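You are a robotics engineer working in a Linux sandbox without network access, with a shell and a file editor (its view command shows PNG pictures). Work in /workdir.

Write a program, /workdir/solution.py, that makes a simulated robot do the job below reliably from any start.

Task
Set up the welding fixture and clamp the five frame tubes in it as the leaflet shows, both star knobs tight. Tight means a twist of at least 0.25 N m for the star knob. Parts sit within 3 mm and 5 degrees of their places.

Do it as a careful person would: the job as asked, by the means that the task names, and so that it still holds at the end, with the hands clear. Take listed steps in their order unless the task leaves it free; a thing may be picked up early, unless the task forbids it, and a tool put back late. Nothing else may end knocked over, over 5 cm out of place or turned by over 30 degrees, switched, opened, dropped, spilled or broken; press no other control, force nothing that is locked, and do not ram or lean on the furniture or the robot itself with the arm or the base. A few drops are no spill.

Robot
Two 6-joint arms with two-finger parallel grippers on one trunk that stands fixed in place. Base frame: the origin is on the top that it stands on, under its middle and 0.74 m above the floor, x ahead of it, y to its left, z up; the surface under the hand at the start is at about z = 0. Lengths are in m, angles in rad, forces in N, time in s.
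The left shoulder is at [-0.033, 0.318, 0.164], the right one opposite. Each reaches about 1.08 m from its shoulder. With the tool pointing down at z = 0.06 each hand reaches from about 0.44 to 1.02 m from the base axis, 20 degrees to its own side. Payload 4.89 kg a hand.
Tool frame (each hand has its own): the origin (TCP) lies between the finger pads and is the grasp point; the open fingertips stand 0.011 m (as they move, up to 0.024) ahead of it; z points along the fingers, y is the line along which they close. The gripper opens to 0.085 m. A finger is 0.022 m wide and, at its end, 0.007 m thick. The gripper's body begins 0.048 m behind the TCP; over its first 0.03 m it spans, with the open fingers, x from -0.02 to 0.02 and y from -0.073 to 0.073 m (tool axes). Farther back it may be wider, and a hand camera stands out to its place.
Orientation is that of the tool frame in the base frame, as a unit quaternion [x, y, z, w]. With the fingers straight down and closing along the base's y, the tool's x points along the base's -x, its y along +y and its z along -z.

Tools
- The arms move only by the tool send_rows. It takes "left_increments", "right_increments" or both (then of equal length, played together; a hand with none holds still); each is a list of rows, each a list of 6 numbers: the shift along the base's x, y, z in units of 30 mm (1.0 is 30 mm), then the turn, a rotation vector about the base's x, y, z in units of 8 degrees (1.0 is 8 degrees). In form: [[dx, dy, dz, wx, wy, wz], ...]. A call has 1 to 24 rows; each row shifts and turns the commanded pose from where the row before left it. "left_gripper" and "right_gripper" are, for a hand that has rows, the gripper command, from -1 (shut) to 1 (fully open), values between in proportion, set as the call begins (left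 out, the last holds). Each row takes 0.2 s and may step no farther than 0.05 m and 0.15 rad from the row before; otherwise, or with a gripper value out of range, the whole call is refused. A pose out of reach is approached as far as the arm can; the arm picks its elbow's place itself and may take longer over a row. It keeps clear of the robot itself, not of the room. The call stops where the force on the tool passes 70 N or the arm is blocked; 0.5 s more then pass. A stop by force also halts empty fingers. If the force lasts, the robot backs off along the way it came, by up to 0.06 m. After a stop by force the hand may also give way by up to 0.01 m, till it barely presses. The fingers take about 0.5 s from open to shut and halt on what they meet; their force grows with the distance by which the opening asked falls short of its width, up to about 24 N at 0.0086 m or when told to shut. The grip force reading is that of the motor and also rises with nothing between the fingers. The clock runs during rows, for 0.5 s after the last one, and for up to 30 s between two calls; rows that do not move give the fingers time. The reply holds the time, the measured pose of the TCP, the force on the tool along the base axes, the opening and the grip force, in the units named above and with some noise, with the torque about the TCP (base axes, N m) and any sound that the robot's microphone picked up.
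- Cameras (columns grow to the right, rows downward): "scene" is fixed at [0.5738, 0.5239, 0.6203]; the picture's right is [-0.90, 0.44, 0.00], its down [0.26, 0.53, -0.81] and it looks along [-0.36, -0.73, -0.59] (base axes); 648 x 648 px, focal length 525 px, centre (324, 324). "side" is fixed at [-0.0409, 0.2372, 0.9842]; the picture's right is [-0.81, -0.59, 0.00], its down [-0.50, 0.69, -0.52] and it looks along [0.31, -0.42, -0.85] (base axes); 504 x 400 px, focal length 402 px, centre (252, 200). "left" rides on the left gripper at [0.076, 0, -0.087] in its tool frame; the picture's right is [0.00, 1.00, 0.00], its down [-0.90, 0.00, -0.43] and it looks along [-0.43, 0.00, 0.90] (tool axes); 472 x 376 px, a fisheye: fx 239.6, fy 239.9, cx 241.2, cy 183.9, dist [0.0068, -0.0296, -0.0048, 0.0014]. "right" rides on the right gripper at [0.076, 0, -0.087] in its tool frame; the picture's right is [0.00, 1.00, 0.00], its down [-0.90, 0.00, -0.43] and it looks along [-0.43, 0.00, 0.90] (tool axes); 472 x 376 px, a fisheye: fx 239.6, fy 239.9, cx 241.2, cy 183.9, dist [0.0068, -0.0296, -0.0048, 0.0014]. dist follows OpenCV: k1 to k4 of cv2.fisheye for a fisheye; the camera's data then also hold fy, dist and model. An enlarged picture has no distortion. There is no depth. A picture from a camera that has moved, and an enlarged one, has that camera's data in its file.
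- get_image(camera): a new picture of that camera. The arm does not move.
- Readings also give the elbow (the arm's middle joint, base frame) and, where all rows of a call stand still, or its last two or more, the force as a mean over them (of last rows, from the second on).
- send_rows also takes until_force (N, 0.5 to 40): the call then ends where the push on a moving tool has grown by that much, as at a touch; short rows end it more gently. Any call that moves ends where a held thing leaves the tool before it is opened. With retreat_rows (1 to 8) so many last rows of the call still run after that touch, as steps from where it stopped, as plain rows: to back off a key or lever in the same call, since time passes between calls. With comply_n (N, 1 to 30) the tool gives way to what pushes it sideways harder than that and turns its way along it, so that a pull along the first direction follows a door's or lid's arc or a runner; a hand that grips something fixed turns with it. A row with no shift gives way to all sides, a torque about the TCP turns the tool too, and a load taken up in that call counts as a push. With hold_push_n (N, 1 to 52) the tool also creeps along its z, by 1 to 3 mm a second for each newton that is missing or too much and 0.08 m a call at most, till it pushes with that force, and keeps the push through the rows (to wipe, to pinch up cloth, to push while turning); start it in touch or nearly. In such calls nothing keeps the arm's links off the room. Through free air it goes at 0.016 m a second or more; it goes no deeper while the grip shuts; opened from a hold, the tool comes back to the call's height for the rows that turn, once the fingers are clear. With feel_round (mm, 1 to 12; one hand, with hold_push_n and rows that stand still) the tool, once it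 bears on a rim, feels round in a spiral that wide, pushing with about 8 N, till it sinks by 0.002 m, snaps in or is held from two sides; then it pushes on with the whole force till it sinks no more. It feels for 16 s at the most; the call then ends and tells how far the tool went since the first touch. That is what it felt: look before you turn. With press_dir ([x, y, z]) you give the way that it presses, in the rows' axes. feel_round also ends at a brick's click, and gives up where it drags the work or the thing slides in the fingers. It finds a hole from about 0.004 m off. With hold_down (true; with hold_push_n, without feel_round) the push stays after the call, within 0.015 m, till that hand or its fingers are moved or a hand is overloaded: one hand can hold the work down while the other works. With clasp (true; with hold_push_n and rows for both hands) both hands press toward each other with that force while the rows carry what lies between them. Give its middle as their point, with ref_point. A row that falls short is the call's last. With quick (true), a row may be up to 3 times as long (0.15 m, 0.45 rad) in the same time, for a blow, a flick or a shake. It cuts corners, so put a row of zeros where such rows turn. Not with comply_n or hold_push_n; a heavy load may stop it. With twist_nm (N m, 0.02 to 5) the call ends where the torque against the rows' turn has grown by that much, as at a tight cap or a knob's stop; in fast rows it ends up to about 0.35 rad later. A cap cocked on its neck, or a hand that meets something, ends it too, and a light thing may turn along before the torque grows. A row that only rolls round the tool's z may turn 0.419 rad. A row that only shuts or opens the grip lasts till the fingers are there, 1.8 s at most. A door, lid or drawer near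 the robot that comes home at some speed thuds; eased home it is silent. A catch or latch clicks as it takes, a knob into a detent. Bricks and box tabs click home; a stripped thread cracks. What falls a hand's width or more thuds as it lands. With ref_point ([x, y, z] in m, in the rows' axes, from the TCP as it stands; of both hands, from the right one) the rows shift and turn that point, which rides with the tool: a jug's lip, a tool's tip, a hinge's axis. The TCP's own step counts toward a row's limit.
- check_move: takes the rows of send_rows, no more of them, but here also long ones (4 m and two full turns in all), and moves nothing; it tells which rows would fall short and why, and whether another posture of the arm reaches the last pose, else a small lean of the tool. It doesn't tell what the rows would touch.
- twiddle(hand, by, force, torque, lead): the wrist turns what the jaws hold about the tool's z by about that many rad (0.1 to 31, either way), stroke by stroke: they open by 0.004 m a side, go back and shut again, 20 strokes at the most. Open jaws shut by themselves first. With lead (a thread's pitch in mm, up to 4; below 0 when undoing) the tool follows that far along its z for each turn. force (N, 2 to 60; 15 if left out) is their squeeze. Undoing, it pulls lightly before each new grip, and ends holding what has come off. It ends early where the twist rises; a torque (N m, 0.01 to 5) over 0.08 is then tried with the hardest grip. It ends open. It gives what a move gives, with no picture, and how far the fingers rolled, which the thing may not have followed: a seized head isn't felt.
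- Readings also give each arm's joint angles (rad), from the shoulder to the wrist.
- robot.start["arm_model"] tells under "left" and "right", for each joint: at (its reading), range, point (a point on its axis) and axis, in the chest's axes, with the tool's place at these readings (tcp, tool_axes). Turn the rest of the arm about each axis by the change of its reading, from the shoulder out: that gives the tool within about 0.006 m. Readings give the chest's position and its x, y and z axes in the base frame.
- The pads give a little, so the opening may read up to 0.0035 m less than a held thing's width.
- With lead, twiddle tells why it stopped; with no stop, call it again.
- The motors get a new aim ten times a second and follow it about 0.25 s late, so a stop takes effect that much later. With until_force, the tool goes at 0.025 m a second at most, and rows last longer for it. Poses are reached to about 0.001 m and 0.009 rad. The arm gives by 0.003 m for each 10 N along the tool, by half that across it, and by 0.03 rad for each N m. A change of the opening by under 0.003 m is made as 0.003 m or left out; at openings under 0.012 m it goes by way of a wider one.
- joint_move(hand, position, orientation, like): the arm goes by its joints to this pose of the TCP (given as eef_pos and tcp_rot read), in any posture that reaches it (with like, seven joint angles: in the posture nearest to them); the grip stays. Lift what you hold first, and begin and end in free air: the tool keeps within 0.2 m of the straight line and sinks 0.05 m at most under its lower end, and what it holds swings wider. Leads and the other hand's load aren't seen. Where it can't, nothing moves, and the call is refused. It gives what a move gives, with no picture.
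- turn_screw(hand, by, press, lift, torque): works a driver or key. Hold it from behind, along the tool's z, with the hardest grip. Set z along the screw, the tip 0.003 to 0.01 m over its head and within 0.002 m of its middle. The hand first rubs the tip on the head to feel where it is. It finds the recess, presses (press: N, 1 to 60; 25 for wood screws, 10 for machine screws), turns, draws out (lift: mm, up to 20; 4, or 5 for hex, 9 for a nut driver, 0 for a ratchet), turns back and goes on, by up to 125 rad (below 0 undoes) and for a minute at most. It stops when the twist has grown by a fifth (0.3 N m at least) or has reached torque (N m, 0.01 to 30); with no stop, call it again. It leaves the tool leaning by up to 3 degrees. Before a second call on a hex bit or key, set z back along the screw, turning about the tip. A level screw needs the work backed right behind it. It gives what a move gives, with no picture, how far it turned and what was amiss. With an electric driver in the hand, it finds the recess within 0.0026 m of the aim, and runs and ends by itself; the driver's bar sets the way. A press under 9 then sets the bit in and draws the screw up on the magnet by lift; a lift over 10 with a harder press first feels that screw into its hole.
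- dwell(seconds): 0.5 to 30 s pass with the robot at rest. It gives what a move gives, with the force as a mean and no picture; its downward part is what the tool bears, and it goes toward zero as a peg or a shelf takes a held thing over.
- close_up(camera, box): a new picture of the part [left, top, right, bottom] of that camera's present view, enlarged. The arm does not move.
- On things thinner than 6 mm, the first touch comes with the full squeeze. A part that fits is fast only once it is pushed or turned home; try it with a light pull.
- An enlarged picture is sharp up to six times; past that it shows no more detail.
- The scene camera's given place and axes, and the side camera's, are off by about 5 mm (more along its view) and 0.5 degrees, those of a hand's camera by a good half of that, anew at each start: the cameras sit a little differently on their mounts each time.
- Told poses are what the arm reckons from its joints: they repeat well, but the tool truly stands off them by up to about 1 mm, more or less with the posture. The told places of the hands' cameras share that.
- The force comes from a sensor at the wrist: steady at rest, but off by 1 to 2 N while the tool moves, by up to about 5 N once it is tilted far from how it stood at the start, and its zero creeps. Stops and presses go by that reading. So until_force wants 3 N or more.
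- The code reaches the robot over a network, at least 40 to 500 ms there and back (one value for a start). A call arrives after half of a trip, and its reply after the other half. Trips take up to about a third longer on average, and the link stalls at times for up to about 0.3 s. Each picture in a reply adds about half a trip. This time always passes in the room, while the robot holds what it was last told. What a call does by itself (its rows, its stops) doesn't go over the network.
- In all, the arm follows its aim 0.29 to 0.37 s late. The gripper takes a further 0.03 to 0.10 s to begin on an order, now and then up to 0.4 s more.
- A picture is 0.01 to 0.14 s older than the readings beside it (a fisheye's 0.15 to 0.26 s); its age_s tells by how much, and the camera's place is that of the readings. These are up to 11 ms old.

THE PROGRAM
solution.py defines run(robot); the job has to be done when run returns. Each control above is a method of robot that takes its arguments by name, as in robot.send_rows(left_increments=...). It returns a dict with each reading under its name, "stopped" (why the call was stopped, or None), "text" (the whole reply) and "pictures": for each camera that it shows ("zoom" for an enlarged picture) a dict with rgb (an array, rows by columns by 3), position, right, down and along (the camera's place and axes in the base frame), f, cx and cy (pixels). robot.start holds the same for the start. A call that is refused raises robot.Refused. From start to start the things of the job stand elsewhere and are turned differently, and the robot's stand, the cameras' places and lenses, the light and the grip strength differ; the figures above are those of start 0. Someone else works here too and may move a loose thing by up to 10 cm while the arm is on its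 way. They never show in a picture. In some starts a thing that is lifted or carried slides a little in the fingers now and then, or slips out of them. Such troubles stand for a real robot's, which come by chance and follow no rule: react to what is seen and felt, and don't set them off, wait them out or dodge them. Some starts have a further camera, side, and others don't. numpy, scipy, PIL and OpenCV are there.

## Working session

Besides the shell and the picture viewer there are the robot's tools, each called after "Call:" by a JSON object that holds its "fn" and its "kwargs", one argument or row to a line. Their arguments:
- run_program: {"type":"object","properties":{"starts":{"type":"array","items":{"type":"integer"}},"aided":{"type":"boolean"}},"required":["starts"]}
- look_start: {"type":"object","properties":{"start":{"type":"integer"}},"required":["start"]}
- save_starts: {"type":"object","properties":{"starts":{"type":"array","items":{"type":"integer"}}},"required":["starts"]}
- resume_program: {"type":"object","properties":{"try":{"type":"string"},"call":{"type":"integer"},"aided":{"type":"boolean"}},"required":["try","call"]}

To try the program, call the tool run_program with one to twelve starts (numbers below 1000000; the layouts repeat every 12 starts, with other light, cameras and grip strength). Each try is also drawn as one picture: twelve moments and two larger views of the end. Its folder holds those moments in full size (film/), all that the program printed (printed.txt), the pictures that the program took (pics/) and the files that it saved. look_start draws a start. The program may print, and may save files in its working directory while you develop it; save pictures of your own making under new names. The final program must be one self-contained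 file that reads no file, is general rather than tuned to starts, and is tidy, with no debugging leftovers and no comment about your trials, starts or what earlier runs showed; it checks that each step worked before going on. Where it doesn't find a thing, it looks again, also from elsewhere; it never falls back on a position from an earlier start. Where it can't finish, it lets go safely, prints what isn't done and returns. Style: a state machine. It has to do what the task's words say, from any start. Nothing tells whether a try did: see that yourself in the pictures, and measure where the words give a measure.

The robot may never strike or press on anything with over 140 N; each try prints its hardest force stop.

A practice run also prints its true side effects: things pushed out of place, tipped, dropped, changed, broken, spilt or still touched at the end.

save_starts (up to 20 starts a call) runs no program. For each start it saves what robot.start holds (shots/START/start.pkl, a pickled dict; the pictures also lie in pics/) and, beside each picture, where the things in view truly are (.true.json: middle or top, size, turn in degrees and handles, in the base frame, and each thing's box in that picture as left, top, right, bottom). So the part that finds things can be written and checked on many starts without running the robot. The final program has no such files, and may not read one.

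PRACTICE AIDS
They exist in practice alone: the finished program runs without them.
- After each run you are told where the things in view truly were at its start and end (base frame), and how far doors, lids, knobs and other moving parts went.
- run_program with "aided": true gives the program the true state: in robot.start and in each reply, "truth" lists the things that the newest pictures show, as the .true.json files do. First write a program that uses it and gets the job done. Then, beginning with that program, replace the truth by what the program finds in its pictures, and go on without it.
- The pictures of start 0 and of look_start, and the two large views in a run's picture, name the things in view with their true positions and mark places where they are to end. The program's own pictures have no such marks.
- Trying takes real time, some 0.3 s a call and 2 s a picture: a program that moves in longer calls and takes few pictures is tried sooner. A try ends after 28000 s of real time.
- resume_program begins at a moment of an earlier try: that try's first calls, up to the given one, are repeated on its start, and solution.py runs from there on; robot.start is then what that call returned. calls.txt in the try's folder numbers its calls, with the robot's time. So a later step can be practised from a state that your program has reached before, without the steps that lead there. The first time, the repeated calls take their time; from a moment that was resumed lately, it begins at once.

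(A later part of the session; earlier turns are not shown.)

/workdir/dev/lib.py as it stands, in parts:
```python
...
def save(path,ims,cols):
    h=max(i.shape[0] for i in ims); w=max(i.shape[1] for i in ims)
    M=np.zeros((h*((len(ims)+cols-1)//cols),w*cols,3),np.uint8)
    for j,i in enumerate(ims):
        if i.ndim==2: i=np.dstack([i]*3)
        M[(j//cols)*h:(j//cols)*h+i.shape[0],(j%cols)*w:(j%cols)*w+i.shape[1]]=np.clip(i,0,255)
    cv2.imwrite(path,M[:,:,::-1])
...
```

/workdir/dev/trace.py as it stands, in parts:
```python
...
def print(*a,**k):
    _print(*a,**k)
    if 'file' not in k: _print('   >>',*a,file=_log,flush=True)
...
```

```bash
cd /workdir; cat src/60_workplace.py src/80_seating.py; cat runs/031_start114/printed.txt; cat runs/031_start117/printed.txt
```

```text
# ------------------------------------------------------------------ the workplace

DOWN = -Z


def leaning(azimuth, lean):
    """A line of sight that leans off the vertical."""
    return np.array([np.sin(lean) * np.cos(azimuth), np.sin(lean) * np.sin(azimuth), -np.cos(lean)])


def widened(points, margin):
    return np.vstack([points + margin * way for way in (X, Y, -X, -Y)])


class Workplace:
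    """The two hands and what is known of the bench; moves and looks that avoid collisions."""

    def __init__(self, robot):
        self.robot, self.readings = robot, dict(robot.start)
        self.hands = [Hand(robot, name, self.readings) for name in HANDS]
        self.rng = np.random.default_rng(1)
        self.plate = None
        self.parts = []                 # all that are known, but for a held one
        self.spurned = []               # (hand, tool pose) at which something went wrong
        self.choose_parking()

    def choose_parking(self):
        """Each arm waits swung as far round its own side as the room allows."""
        postures = np.array([(swung, -0.1, 1.55, 1.45, np.pi / 2, 0) for swung in np.linspace(0, -2.5, 26)])
        for hand in self.hands:
            slack = Space(hand.arm, Solids(self.furniture()), hand_balls(FULL_OPENING)).slack(postures)
            hand.parking = postures[max(np.argmin(np.r_[slack > 0, False]) - 1, 0)]

    def other(self, hand):
        return self.hands[hand is self.hands[0]]

    def furniture(self):
        if self.plate is None:
            return mast() + UNSEEN_BENCH
        return mast() + fixture(self.plate) + surroundings(self.plate)

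    def things(self, but=None):
        return self.furniture() + [p for part in self.parts if part is not but for p in part.prisms()]

    @contextmanager
    def without(self, part):
        """The bench as it will be once a part has been taken away."""
        parts, self.parts = self.parts, [other for other in self.parts if other is not part]
        try:
            yield
        finally:
            self.parts = parts

    def whereabouts(self, part):
        """The middle of a part in the base frame, whether it is held or not."""
        holder = [hand.pose for hand in self.hands if hand.held is part]
        return apply(holder[0], part.middle) if holder else part.middle

    def obstacles(self, hand, but=None):
        """What a hand has to keep clear of, with the other arm parked."""
        other = self.other(hand)
        return Solids(self.things(but) + other.arm.prisms(other.parking))

    def space(self, hand):
        other = self.other(hand)
        return Space(hand.arm, Solids(self.things() + other.arm.prisms(other.joints)), hand.carried())

    def spite(self, hand, poses):
        """What it costs to try again near poses that failed."""
        cost = np.zeros(len(poses))
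        for who, pose in self.spurned:
            if who is hand:
                near = length(poses[:, :3, 3] - pose[:3, 3]) < 0.13
                cost += near * (0.3 + 2 * (length((poses - pose)[:, :3, :3].reshape(-1, 9)) < 0.3))
        return cost

    def travel(self, hand, pose):
        """Bring a hand to a pose through free air."""
        q, allowed = hand.arm.solve(pose)
        try:
            if not allowed[0]:
                raise Trouble(f"a pose is out of the {hand.name} arm's reach")
            *way, last = self.space(hand).path(hand.joints, q[0], self.rng)
            for posture in way:
                hand.glide(posture)
            hand.glide(last, pose)
        except Trouble:
            if not hand.held or hand.holds():
                self.spurned.append((hand, pose))
            raise

    def rise(self, hand):
        """Lift a hand straight up until it is well clear of everything."""
        poses = np.array([shifted(hand.aim, Z * lift) for lift in np.arange(0, 0.13, 0.01)])
        q, allowed = hand.arm.solve(poses)
        count = np.argmin(np.r_[allowed, False])
        if count:
            best = np.argmax(np.minimum(self.space(hand).slack(q[:count]), 0.04) - 0.001 * np.arange(count))
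            if best:
                hand.line(poses[best], step=0.005, until_force=25)

    def park(self, hand):
        if np.abs(hand.joints - hand.parking).max() > 0.1:
            self.travel(hand, hand.arm.forward(hand.parking)[0][0])

    def call_on(self, hand):
        """Make room for a hand."""
        self.park(self.other(hand))

    def snap(self, hand, points):
        """A picture of the points from where the hand is."""
        hand.follow([hand.aim])
        reply = self.robot.close_up(camera=hand.name, box=hand.camera.box(hand.pose, points))
        other = self.other(hand)
        arms = hand.arm.prisms(hand.joints, 0.008)[:-2] + other.arm.prisms(other.joints, 0.008)
        return View(reply["pictures"]["zoom"], hand.camera, hand.pose, finger_balls(hand.width), arms)

    def viewpoint(self, hand, points, distance, sight=DOWN, yaw=None):
        """The cost and tool pose of the best look at the points, as near to the wish as can be."""
        sights = [sight, DOWN] + [leaning(a, lean) for lean in (0.3, 0.6, 0.9) for a in np.arange(8) * np.pi / 4]
        middle, poses, costs = points.mean(0), [], []
        for way, farther, k in itertools.product(sights, (1, 1.35), range(8)):
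            heading = k * np.pi / 4 + (yaw or 0)
            pose = turn(swing(DOWN, way)) @ tool_down((0, 0, 0), heading) @ turn(Y * 0.15)
            eye = middle - way * distance * farther
            poses.append(shifted(pose, eye - apply(pose, hand.camera.mount[:3, 3])))
            costs.append(3 * angle(way, sight) + 2 * (farther - 1) + (yaw is not None) * min(k, 8 - k))
        q, allowed = hand.arm.solve(poses)
        solids = self.obstacles(hand)
        allowed[allowed] = Space(hand.arm, solids, hand_balls(FULL_OPENING)).slack(q[allowed]) > 0
        costs = np.array(costs) + 0.4 * np.abs(q - hand.joints) @ Arm.LEVERS + self.spite(hand, np.array(poses))
        best = np.inf, None
        for k in sorted(np.flatnonzero(allowed), key=costs.__getitem__):
            if costs[k] >= best[0]:
                break
            eye = apply(poses[k], hand.camera.mount[:3, 3])
            blockers = Solids(solids.prisms + hand.arm.prisms(q[k], 0.008)[:-2])
            hidden = blockers.first_hit(eye, unit(points - eye)) < length(points - eye) - 0.003
            if costs[k] + 6 * hidden.mean() < best[0]:
                best = costs[k] + 6 * hidden.mean(), poses[k]
        return best

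    def look(self, points, distance, hand=None, margin=0.0, **wish):
        """Move a hand, or the better placed one, to look at the points. None if it cannot."""
        options = [(*self.viewpoint(h, points, distance, **wish), h) for h in ([hand] if hand else self.hands)]
        _, pose, hand = min(options, key=lambda option: option[0])
        if pose is None:
            return None
        self.call_on(hand)
        if hand.opening < FULL_OPENING:
            hand.grip(FULL_OPENING)
        self.travel(hand, pose)
        return self.snap(hand, widened(points, margin))


# ------------------------------------------------------------------ seating a part by touch

SEATED = 0.0035                 # a part that stops this close above its place is in
FLUSH = 0.0015                  # and this close there is no doubt of it
TUBE_SEATED = 0.016             # a tube may have slid down in the fingers by this much
TIGHTEN_TO = 0.45               # N m, safely over the 0.25 that counts as tight
LONG_TUBE_WEIGHT = -3.5 * Z


def imbalance(hand, torque_when_empty):
    """How far along itself a lifted long tube is off its supposed place, by the torque of its weight."""
    expected = np.cross(hand.load[:3, 3] - apply(hand.pose, SENSOR), LONG_TUBE_WEIGHT)
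    per_metre = np.cross(hand.load[:3, 2], LONG_TUBE_WEIGHT)
    return abs((hand.wrist_torque - torque_when_empty - expected) @ per_metre) / (per_metre @ per_metre)


def height_over(hand, target):
    """How far the middle of the held part is above that of its target."""
    middle = hand.held.kind.middle
    return apply(hand.load, middle)[2] - apply(target, middle)[2]


def come_down(hand, pose):
    """Line the held part up over a pose and lower it there, where nothing should be in its way."""
    over_it = shifted(pose, Z * max(height_over(hand, pose), 0))
    if hand.lower(over_it, 10) or hand.lower(pose, 8):
        raise Trouble(f"the {hand.held.kind.name} met something {1000 * height_over(hand, pose):.0f} mm too early")


def check_depth(hand, target):
    if height_over(hand, target) > (TUBE_SEATED if hand.held.kind in TUBES else SEATED):
        raise Trouble(f"the {hand.held.kind.name} stopped {1000 * height_over(hand, target):.0f} mm above its place")


def set_down(hand, target):
    """Stand the held part on the bench."""
    come_down(hand, shifted(target, Z * 0.02))
    hand.lower(shifted(target, -Z * 0.008), 3.5, step=0.0015)


def draw_along(tug):
    """Press the fingertips on a part's top and draw it over what it lies on."""
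    hand, kind, over_it = tug.hand, tug.part.kind, tug.berth.pose
    depth = 0.016 if kind is BLOCK else 0.006               # a block rocks on its pegs
    early = hand.line(shifted(over_it, Z * 0.003), step=0.005, until_force=4)
    if early or not hand.line(shifted(over_it, -Z * depth), step=0.001, until_force=3):
        raise Trouble(f"the fingertips did not find the top of the {kind.name}")
    push = {"hold_push_n": 8 if kind is LONG_TUBE else 6, "press_dir": [0, 0, -1]}
    hand.follow([hand.aim] * 4, **push)
    hand.line(shifted(hand.aim, tug.way), step=0.004, until_force=15, **push)


def press_down(hand, over_it):
    """Press the fingertips on a part's top. Returns how much higher than it should that stands."""
    hand.line(shifted(over_it, Z * 0.012), step=0.005, until_force=4)
    if not hand.line(shifted(over_it, -Z * 0.014), step=0.002, until_force=16):
        raise Trouble("the fingertips found nothing to press on")
    return hand.pose[2, 3] - over_it[2, 3] + HOVER


def push_home(hand, target):
    """Bring pegs into their holes, or a bore down its stud."""
    come_down(hand, shifted(target, Z * (hand.held.kind.entry + 0.013)))
    hand.lower(shifted(target, -Z * 0.003), 8, step=0.002)
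    if height_over(hand, target) > SEATED:
        hand.follow([hand.aim] * 4, hold_push_n=14, feel_round=4, press_dir=[0, 0, -1])
        hand.check_hold()
    check_depth(hand, target)


def lay_tube(hand, target, outward, way):
    """Lay a tube between its stops, which leave it hardly any play.

    One end goes down first and feels for its stop, then the other end follows,
    and last the tube is pushed outward against the corner blocks.
    """
    half = hand.held.kind.body[0].half[2]
    along = way * target[:3, 2]
    inside = shifted(target, -0.003 * outward)
    raised = shifted(inside, Z * 0.013)
    pivot = raised[:3, 3] + along * half - Z * 0.003
    tilted = turn_about(pivot, np.cross(Z, along) * 0.01 / half) @ raised
    come_down(hand, shifted(tilted, -along * (0.003 + 0.03 * half)))
    for force in (4, 8):
        if not hand.lower(shifted(tilted, along * 0.02), force, step=0.001):
            raise Trouble("the tube's end did not find its stop")
        found = along * ((hand.load[:3, 3] - tilted[:3, 3]) @ along)
        if found @ along > -0.0015:
            break
    hand.lower(shifted(raised, found), 10, step=0.002)
    if hand.lower(shifted(inside, found + Z * 0.002), 10, step=0.002):
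        check_depth(hand, target)
        found = found + Z * height_over(hand, target)
        hand.lower(shifted(inside, found + Z * 0.002), 20)
    if outward.any():
        if not hand.lower(shifted(target, found + Z * 0.002 + 0.005 * outward), 6, step=0.001):
            raise Trouble("the tube's side did not find the corner blocks")
    hand.lower(shifted(hand.aim @ hand.held.pose, -Z * 0.005), 8, step=0.001)
    check_depth(hand, target)


def start_thread(hand, target, feel):
    """Set a knob on its stud and turn it on until a light pull shows that it has caught."""
    on_top = shifted(target, Z * KNOB.entry)
    come_down(hand, shifted(on_top, Z * 0.008))
    if not hand.lower(shifted(on_top, -Z * 0.006), 4, step=0.001):
        raise Trouble("the knob did not find its stud")
    if feel:
        hand.follow([hand.aim] * 4, hold_push_n=6, feel_round=4, press_dir=[0, 0, -1])
        found = hand.load
        hand.line(shifted(hand.aim, Z * 0.008))
        hand.take_bearings()
        hand.lower(shifted(found, Z * 0.006), 8)
        hand.lower(shifted(found, -Z * 0.004), 4, step=0.001)
    poses = np.array([turn_about(target[:3, 3], -Z * 0.14 * k) @ hand.aim for k in range(1, 41)])
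    q, allowed = hand.arm.solve(poses)
    allowed &= np.r_[True, np.abs(np.diff(q[:, 5])) < 1]
    poses = poses[:np.argmin(np.r_[allowed, False])]
    for half in (poses[:20], poses[20:]):
        if len(half):
            hand.follow(shifted(half, Z * (hand.aim[2, 3] - half[0, 2, 3])), hold_push_n=7, press_dir=[0, 0, -1])
    hand.check_hold()
    hand.line(shifted(hand.aim, Z * 0.0015))
    if not hand.lower(shifted(hand.aim @ hand.held.pose, Z * 0.005), 5, step=0.001):
        raise Trouble("the knob's thread did not catch")


def screw_down(hand):
    """Twiddle the knob between the open fingers down its stud, until a fresh grip cannot turn it on."""
    working = hand.aim
    for _ in range(6):
        reply = hand.note(hand.robot.twiddle(hand=hand.name, by=20, force=20, torque=TIGHTEN_TO,
                                             lead=1000 * THREAD_PITCH))
        hand.aim = hand.pose
        if "torque" in str(reply["stopped"]) and abs(reply["fingers rolled"]) < 0.8:
            return
        hand.grip(0.07)
        hand.line(working)
    raise Trouble("the knob does not get tight")


def check_knob(hand, target):
    """Feel, from the fingers' place round a knob, that it has gone all the way down."""
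    top = target[2, 3] + KNOB.corners[:, 2].max()
    hand.line(shifted(hand.aim, Z * 0.04), until_force=15)
    hand.grip(0.02)
    reach = fingertip(hand.width)
    touched = hand.line(shifted(hand.aim, Z * (top - 0.006 + reach - hand.aim[2, 3])), step=0.002, until_force=4)
    if not touched or hand.pose[2, 3] - reach > top + 0.003:
        raise Trouble("the knob does not sit on its washer")
seat: the corner block stopped 10 mm above its place
seat: the corner block stopped 9 mm above its place
seat: the corner block stopped 5 mm above its place
lift: the long tube is not in the fingers
inspect: the stop pin does not show as it did
The fixture is set up and both knobs are tight.
inspect: the stop pin does not show as it did
inspect: the stop pin does not show as it did
carry: the right arm did not get where it was sent (stopped in row 5 (right hand): the held thing left the tool; the commanded pose is now the measured one)
carry: the right arm did not get where it was sent (stopped in row 6 (right hand): the held thing left the tool; the commanded pose is now the measured one)
carry: the right arm did not get where it was sent (stopped in row 7 (right hand): the held thing left the tool; the commanded pose is now the measured one)
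The thick washer has slid in the fingers.
No thick washer is known.
No thick washer is known.
No thick washer is known.
No thick washer is known.
No thick washer is known.
Not done: step 8, thick washer 1 of 2; step 9, star knob 1 of 2; step 9, star knob 2 of 2
```

```bash
cd /workdir; ls runs/031_start112 runs/031_start112/film; ls runs/031_start112/pics | tail -4; tail -25 runs/031_start112/calls.txt | cut -c1-260; for s in $(seq 112 123); do echo "== $s: twiddles $(grep -c twiddle runs/031_start$s/calls.txt) | $(tail -1 runs/031_start$s/printed.txt)"; done; grep -nE "open\(|pickle|np\.load|imread|truth|start ?[0-9]|TODO|debug" solution.py
```

```text
runs/031_start112:
calls.txt
film
film.png
pics
printed.txt
solution.py

runs/031_start112/film:
00_0s.png
01_53s.png
02_88s.png
03_150s.png
04_271s.png
05_381s.png
06_586s.png
07_763s.png
08_945s.png
09_1167s.png
10_1398s.png
11_1661s.png
713_zoom.json
713_zoom.png
722_zoom.json
722_zoom.png
663 1458.1 s send_rows
664 1459.7 s send_rows
665 1462.9 s send_rows
666 1467.8 s send_rows
667 1472.4 s send_rows
668 1473.4 s send_rows
669 1475.2 s send_rows
670 1477.3 s send_rows
671 1479.6 s send_rows
672 1481.4 s send_rows
673 1486.9 s send_rows
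674 1489.3 s send_rows
675 1556.0 s twiddle
676 1557.5 s send_rows
677 1562.5 s send_rows
678 1627.1 s twiddle
679 1628.6 s send_rows
680 1631.4 s send_rows
681 1644.3 s twiddle
682 1646.7 s send_rows
683 1648.3 s send_rows
684 1651.6 s send_rows
685 1654.3 s send_rows
686 1660.1 s send_rows
687 1661.3 s send_rows
== 112: twiddles 6 | The fixture is set up and both knobs are tight.
== 113: twiddles 6 | The fixture is set up and both knobs are tight.
== 114: twiddles 6 | The fixture is set up and both knobs are tight.
== 115: twiddles 6 | The fixture is set up and both knobs are tight.
== 116: twiddles 6 | The fixture is set up and both knobs are tight.
== 117: twiddles 0 | Not done: step 8, thick washer 1 of 2; step 9, star knob 1 of 2; step 9, star knob 2 of 2
== 118: twiddles 6 | The fixture is set up and both knobs are tight.
== 119: twiddles 6 | The fixture is set up and both knobs are tight.
== 120: twiddles 6 | The fixture is set up and both knobs are tight.
== 121: twiddles 6 | The fixture is set up and both knobs are tight.
== 122: twiddles 6 | The fixture is set up and both knobs are tight.
== 123: twiddles 6 | The fixture is set up and both knobs are tight.
```

```bash
cd /workdir; python - <<'E'
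from PIL import Image, ImageDraw
import glob
ims=[]
for s in range(112,124):
    im=Image.open(f'runs/031_start{s}/film.png'); 
    if s==112: print(im.size, Image.open(sorted(glob.glob(f'runs/031_start{s}/film/*.png'))[-1]).size)
    f=Image.open(sorted(glob.glob(f'runs/031_start{s}/film/*.png'))[-1]).convert('RGB')
    ims.append((s,f))
w,h=ims[0][1].size
sc=480/w
W,H=int(w*sc),int(h*sc)
M=Image.new('RGB',(4*W,3*H))
for i,(s,f) in enumerate(ims):
    g=f.resize((W,H),Image.LANCZOS); ImageDraw.Draw(g).text((6,6),str(s),fill=(255,255,0))
    M.paste(g,((i%4)*W,(i//4)*H))
M.save('v/ends031.png'); print(M.size)
E
for s in $(seq 112 123); do cmp -s solution.py runs/031_start$s/solution.py && echo -n "same "; done
```

```text
(1280, 1000) (640, 400)
(1920, 900)
same same same same same same same same same same same same 
```

View /workdir/v/ends031.png

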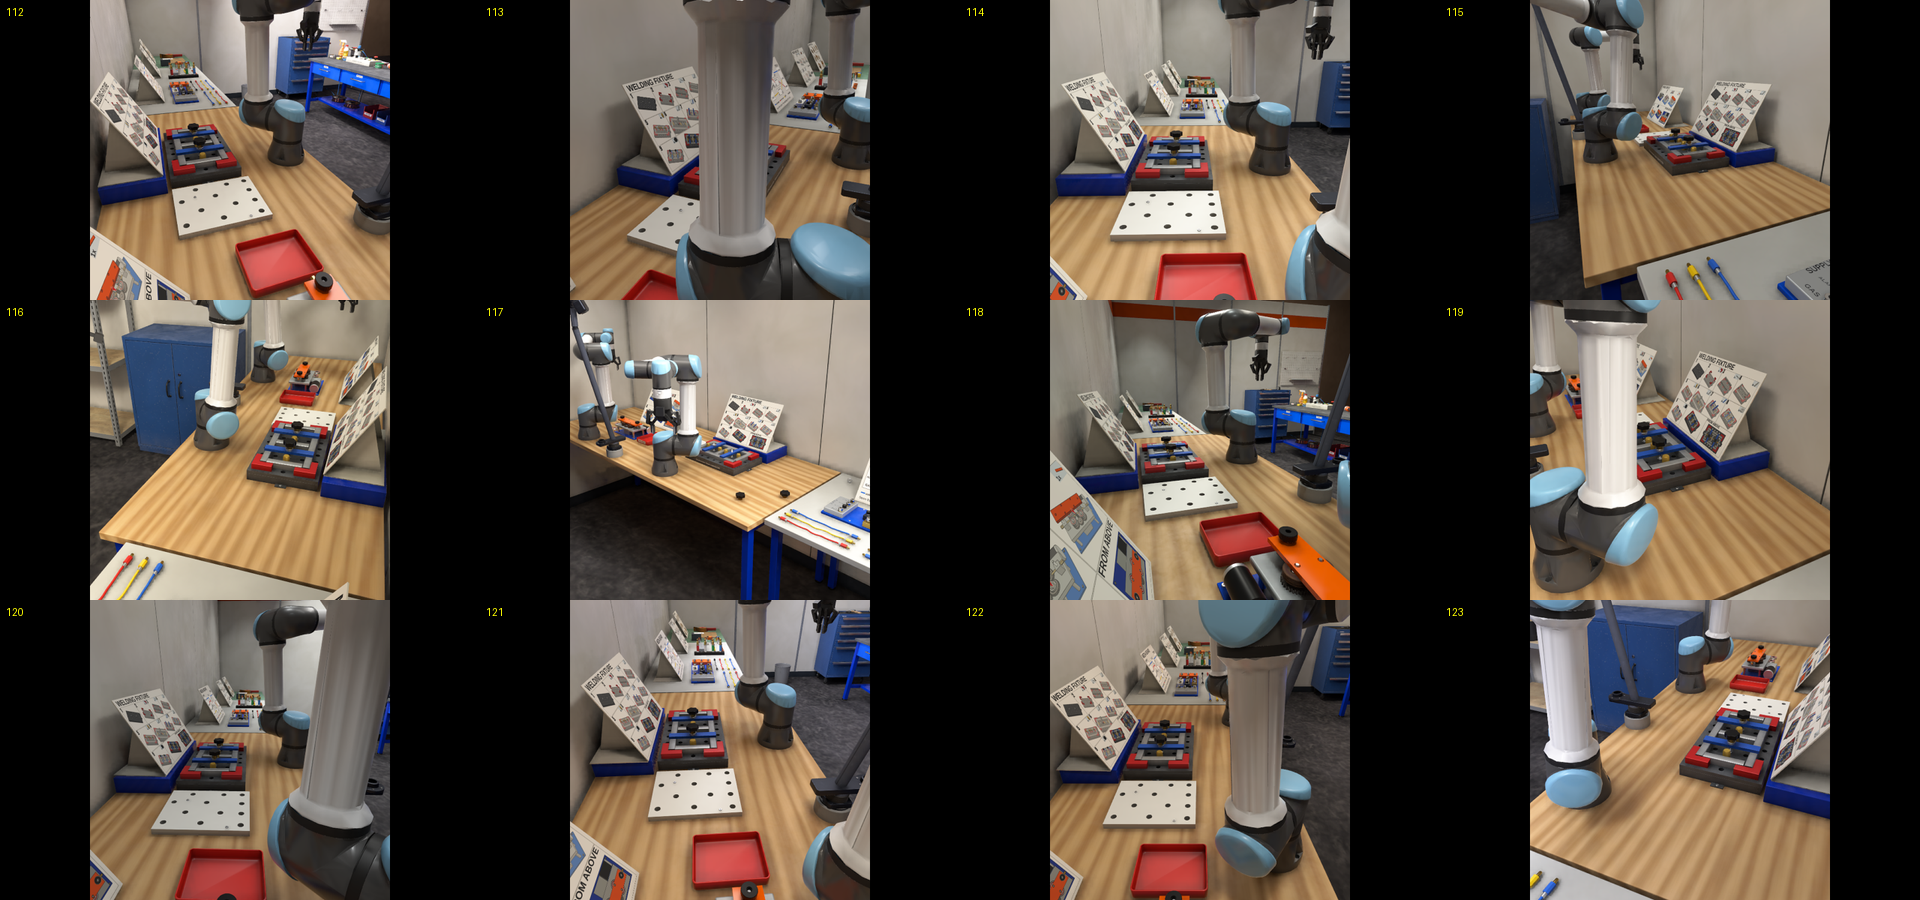

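View /workdir/runs/031_start113/film.png

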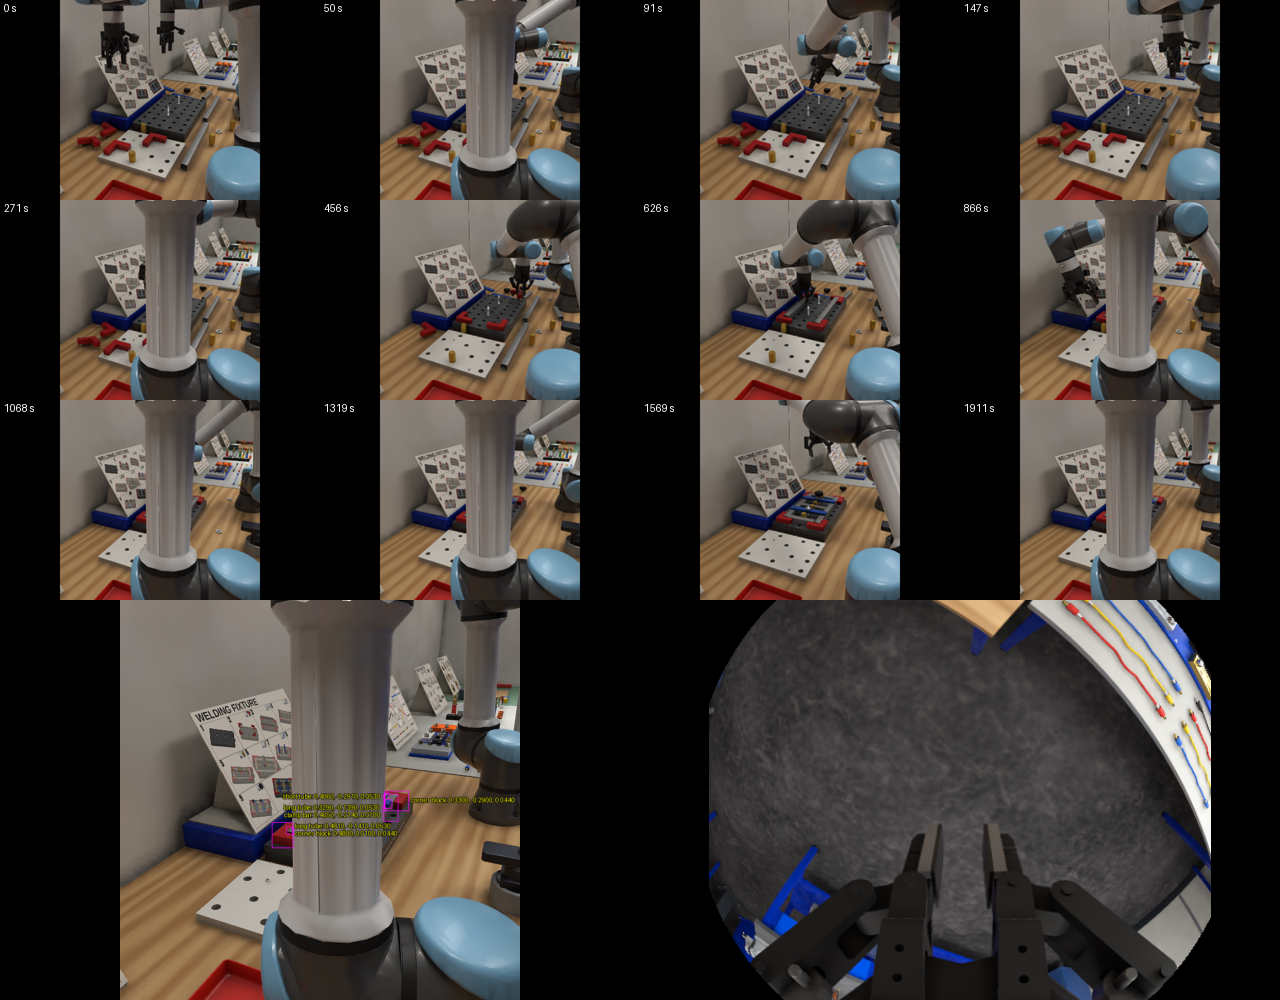

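```bash
cd /workdir; for s in $(seq 112 123); do echo "== $s"; cut -c1-170 runs/031_start$s/printed.txt; done; ls runs/031_start113/pics
```

```text
== 112
The long tube has slid in the fingers.
inspect: the stop pin does not show as it did
The fixture is set up and both knobs are tight.
== 113
inspect: the corner block does not show as it did
The short tube has slid in the fingers.
No star knob is known.
The fixture is set up and both knobs are tight.
== 114
seat: the corner block stopped 10 mm above its place
seat: the corner block stopped 9 mm above its place
seat: the corner block stopped 5 mm above its place
lift: the long tube is not in the fingers
inspect: the stop pin does not show as it did
The fixture is set up and both knobs are tight.
== 115
carry: the right arm did not get where it was sent (stopped in row 6 (right hand): the held thing left the tool; the commanded pose is now the measured one)
The fixture is set up and both knobs are tight.
== 116
The fixture is set up and both knobs are tight.
== 117
inspect: the stop pin does not show as it did
inspect: the stop pin does not show as it did
carry: the right arm did not get where it was sent (stopped in row 5 (right hand): the held thing left the tool; the commanded pose is now the measured one)
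carry: the right arm did not get where it was sent (stopped in row 6 (right hand): the held thing left the tool; the commanded pose is now the measured one)
carry: the right arm did not get where it was sent (stopped in row 7 (right hand): the held thing left the tool; the commanded pose is now the measured one)
The thick washer has slid in the fingers.
No thick washer is known.
No thick washer is known.
No thick washer is known.
No thick washer is known.
No thick washer is known.
Not done: step 8, thick washer 1 of 2; step 9, star knob 1 of 2; step 9, star knob 2 of 2
== 118
lift: the long tube hangs out of balance
inspect: the stop pin does not show as it did
No star knob is known.
The fixture is set up and both knobs are tight.
== 119
inspect: the corner block does not show as it did
carry: the right arm did not get where it was sent (stopped in row 7 (right hand): the held thing left the tool; the commanded pose is now the measured one)
lift: the corner block is not in the fingers
The stop pin has slid in the fingers.
lift: the short tube is not in the fingers
lift: the thick washer is not in the fingers
The fixture is set up and both knobs are tight.
== 120
inspect: the stop pin does not show as it did
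The fixture is set up and both knobs are tight.
== 121
grasp: the fingers shut to 0 mm on the short tube
inspect: the stop pin does not show as it did
The stop pin has slid in the fingers.
The fixture is set up and both knobs are tight.
== 122
inspect: the corner block does not show as it did
The fixture is set up and both knobs are tight.
== 123
The fixture is set up and both knobs are tight.
000_left.json
000_left.png
000_right.json
000_right.png
000_scene.json
000_scene.png
000_side.json
000_side.png
005_zoom.json
005_zoom.png
009_zoom.json
009_zoom.png
014_zoom.json
014_zoom.png
018_zoom.json
018_zoom.png
022_zoom.json
022_zoom.png
026_zoom.json
026_zoom.png
032_zoom.json
032_zoom.png
045_zoom.json
045_zoom.png
049_zoom.json
049_zoom.png
053_zoom.json
053_zoom.png
057_zoom.json
057_zoom.png
061_zoom.json
061_zoom.png
065_zoom.json
065_zoom.png
069_zoom.json
069_zoom.png
072_zoom.json
072_zoom.png
076_zoom.json
076_zoom.png
080_zoom.json
080_zoom.png
083_zoom.json
083_zoom.png
087_zoom.json
087_zoom.png
090_zoom.json
090_zoom.png
094_zoom.json
094_zoom.png
097_zoom.json
097_zoom.png
101_zoom.json
101_zoom.png
104_zoom.json
104_zoom.png
114_zoom.json
114_zoom.png
118_zoom.json
118_zoom.png
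121_zoom.json
121_zoom.png
125_zoom.json
125_zoom.png
128_zoom.json
128_zoom.png
131_zoom.json
131_zoom.png
137_zoom.json
137_zoom.png
143_zoom.json
143_zoom.png
146_zoom.json
146_zoom.png
149_zoom.json
149_zoom.png
153_zoom.json
153_zoom.png
158_zoom.json
158_zoom.png
168_zoom.json
168_zoom.png
179_zoom.json
179_zoom.png
182_zoom.json
182_zoom.png
186_zoom.json
186_zoom.png
195_zoom.json
195_zoom.png
205_zoom.json
205_zoom.png
216_zoom.json
216_zoom.png
220_zoom.json
220_zoom.png
231_zoom.json
231_zoom.png
241_zoom.json
241_zoom.png
246_zoom.json
246_zoom.png
250_zoom.json
250_zoom.png
261_zoom.json
261_zoom.png
270_zoom.json
270_zoom.png
274_zoom.json
274_zoom.png
279_zoom.json
279_zoom.png
287_zoom.json
287_zoom.png
301_zoom.json
301_zoom.png
304_zoom.json
304_zoom.png
309_zoom.json
309_zoom.png
318_zoom.json
318_zoom.png
332_zoom.json
332_zoom.png
337_zoom.json
337_zoom.png
342_zoom.json
342_zoom.png
350_zoom.json
350_zoom.png
364_zoom.json
364_zoom.png
367_zoom.json
367_zoom.png
371_zoom.json
371_zoom.png
381_zoom.json
381_zoom.png
394_zoom.json
394_zoom.png
397_zoom.json
397_zoom.png
402_zoom.json
402_zoom.png
411_zoom.json
411_zoom.png
420_zoom.json
420_zoom.png
424_zoom.json
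424_zoom.png
428_zoom.json
428_zoom.png
437_zoom.json
437_zoom.png
446_zoom.json
446_zoom.png
450_zoom.json
450_zoom.png
454_zoom.json
454_zoom.png
463_zoom.json
463_zoom.png
474_zoom.json
474_zoom.png
477_zoom.json
477_zoom.png
481_zoom.json
481_zoom.png
490_zoom.json
490_zoom.png
500_zoom.json
500_zoom.png
503_zoom.json
503_zoom.png
507_zoom.json
507_zoom.png
517_zoom.json
517_zoom.png
528_zoom.json
528_zoom.png
532_zoom.json
532_zoom.png
541_zoom.json
541_zoom.png
554_zoom.json
554_zoom.png
557_zoom.json
557_zoom.png
561_zoom.json
561_zoom.png
570_zoom.json
570_zoom.png
580_zoom.json
580_zoom.png
583_zoom.json
583_zoom.png
587_zoom.json
587_zoom.png
597_zoom.json
597_zoom.png
606_zoom.json
606_zoom.png
609_zoom.json
609_zoom.png
614_zoom.json
614_zoom.png
622_zoom.json
622_zoom.png
631_zoom.json
631_zoom.png
635_zoom.json
635_zoom.png
639_zoom.json
639_zoom.png
649_zoom.json
649_zoom.png
658_zoom.json
658_zoom.png
661_zoom.json
661_zoom.png
665_zoom.json
665_zoom.png
673_zoom.json
673_zoom.png
705_zoom.json
705_zoom.png
708_zoom.json
708_zoom.png
711_zoom.json
711_zoom.png
715_zoom.json
715_zoom.png
718_zoom.json
718_zoom.png
721_zoom.json
721_zoom.png
724_zoom.json
724_zoom.png
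727_zoom.json
727_zoom.png
730_zoom.json
730_zoom.png
733_zoom.json
733_zoom.png
737_zoom.json
737_zoom.png
745_zoom.json
745_zoom.png
748_zoom.json
748_zoom.png
752_zoom.json
752_zoom.png
755_zoom.json
755_zoom.png
758_zoom.json
758_zoom.png
761_zoom.json
761_zoom.png
765_zoom.json
765_zoom.png
769_zoom.json
769_zoom.png
774_zoom.json
774_zoom.png
782_zoom.json
782_zoom.png
```

```bash
cd /workdir; python - <<'E'
from PIL import Image
fs=['765','769','774','782']
M=Image.new('RGB',(472*4,472))
for i,f in enumerate(fs):
    im=Image.open(f'runs/031_start113/pics/{f}_zoom.png').convert('RGB'); im.thumbnail((472,472)); M.paste(im,(472*i,0))
M.save('v/last113.png')
E
tail -32 runs/031_start113/calls.txt | awk '{printf "%s:%s ", $1, $4}'
```

```text
714:send_rows 715:send_rows 716:send_rows 717:send_rows 718:send_rows 719:send_rows 720:close_up 721:send_rows 722:send_rows 723:send_rows 724:send_rows 725:send_rows 726:send_rows 727:send_rows 728:send_rows 729:send_rows 730:send_rows 731:send_rows 732:send_rows 733:twiddle 734:send_rows 735:send_rows 736:twiddle 737:send_rows 738:send_rows 739:twiddle 740:send_rows 741:send_rows 742:send_rows 743:send_rows 744:send_rows 745:send_rows 
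```

View /workdir/v/last113.png

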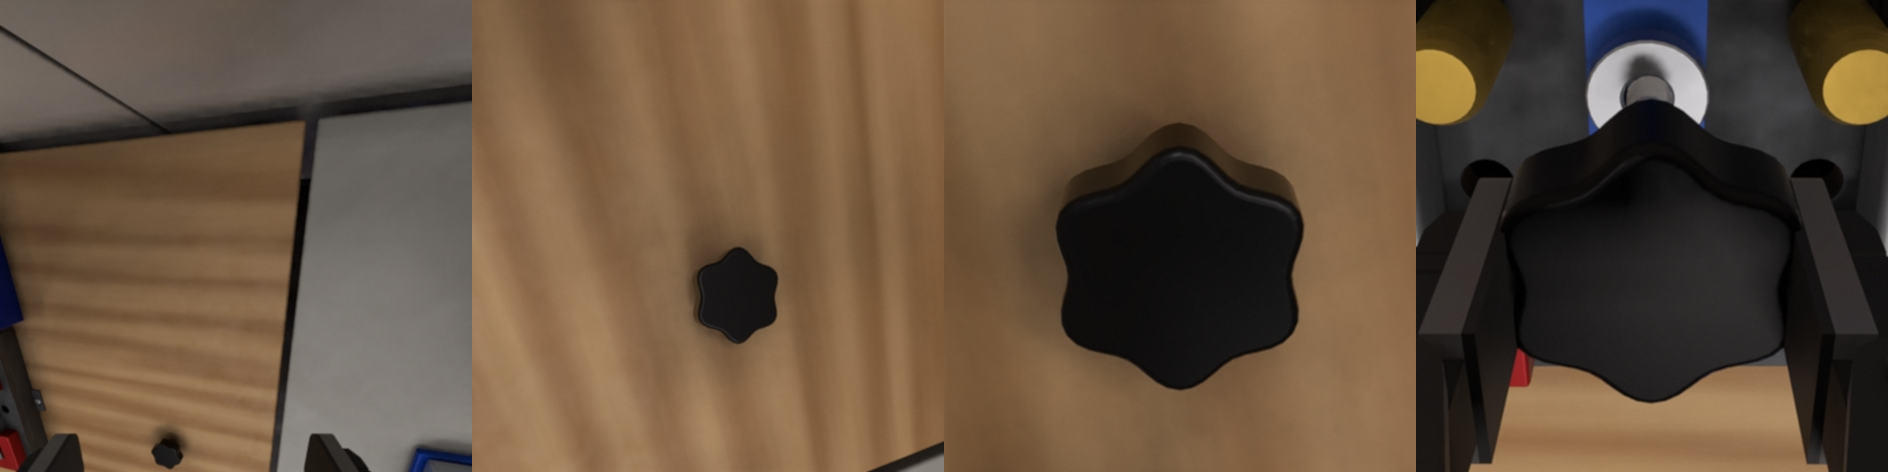

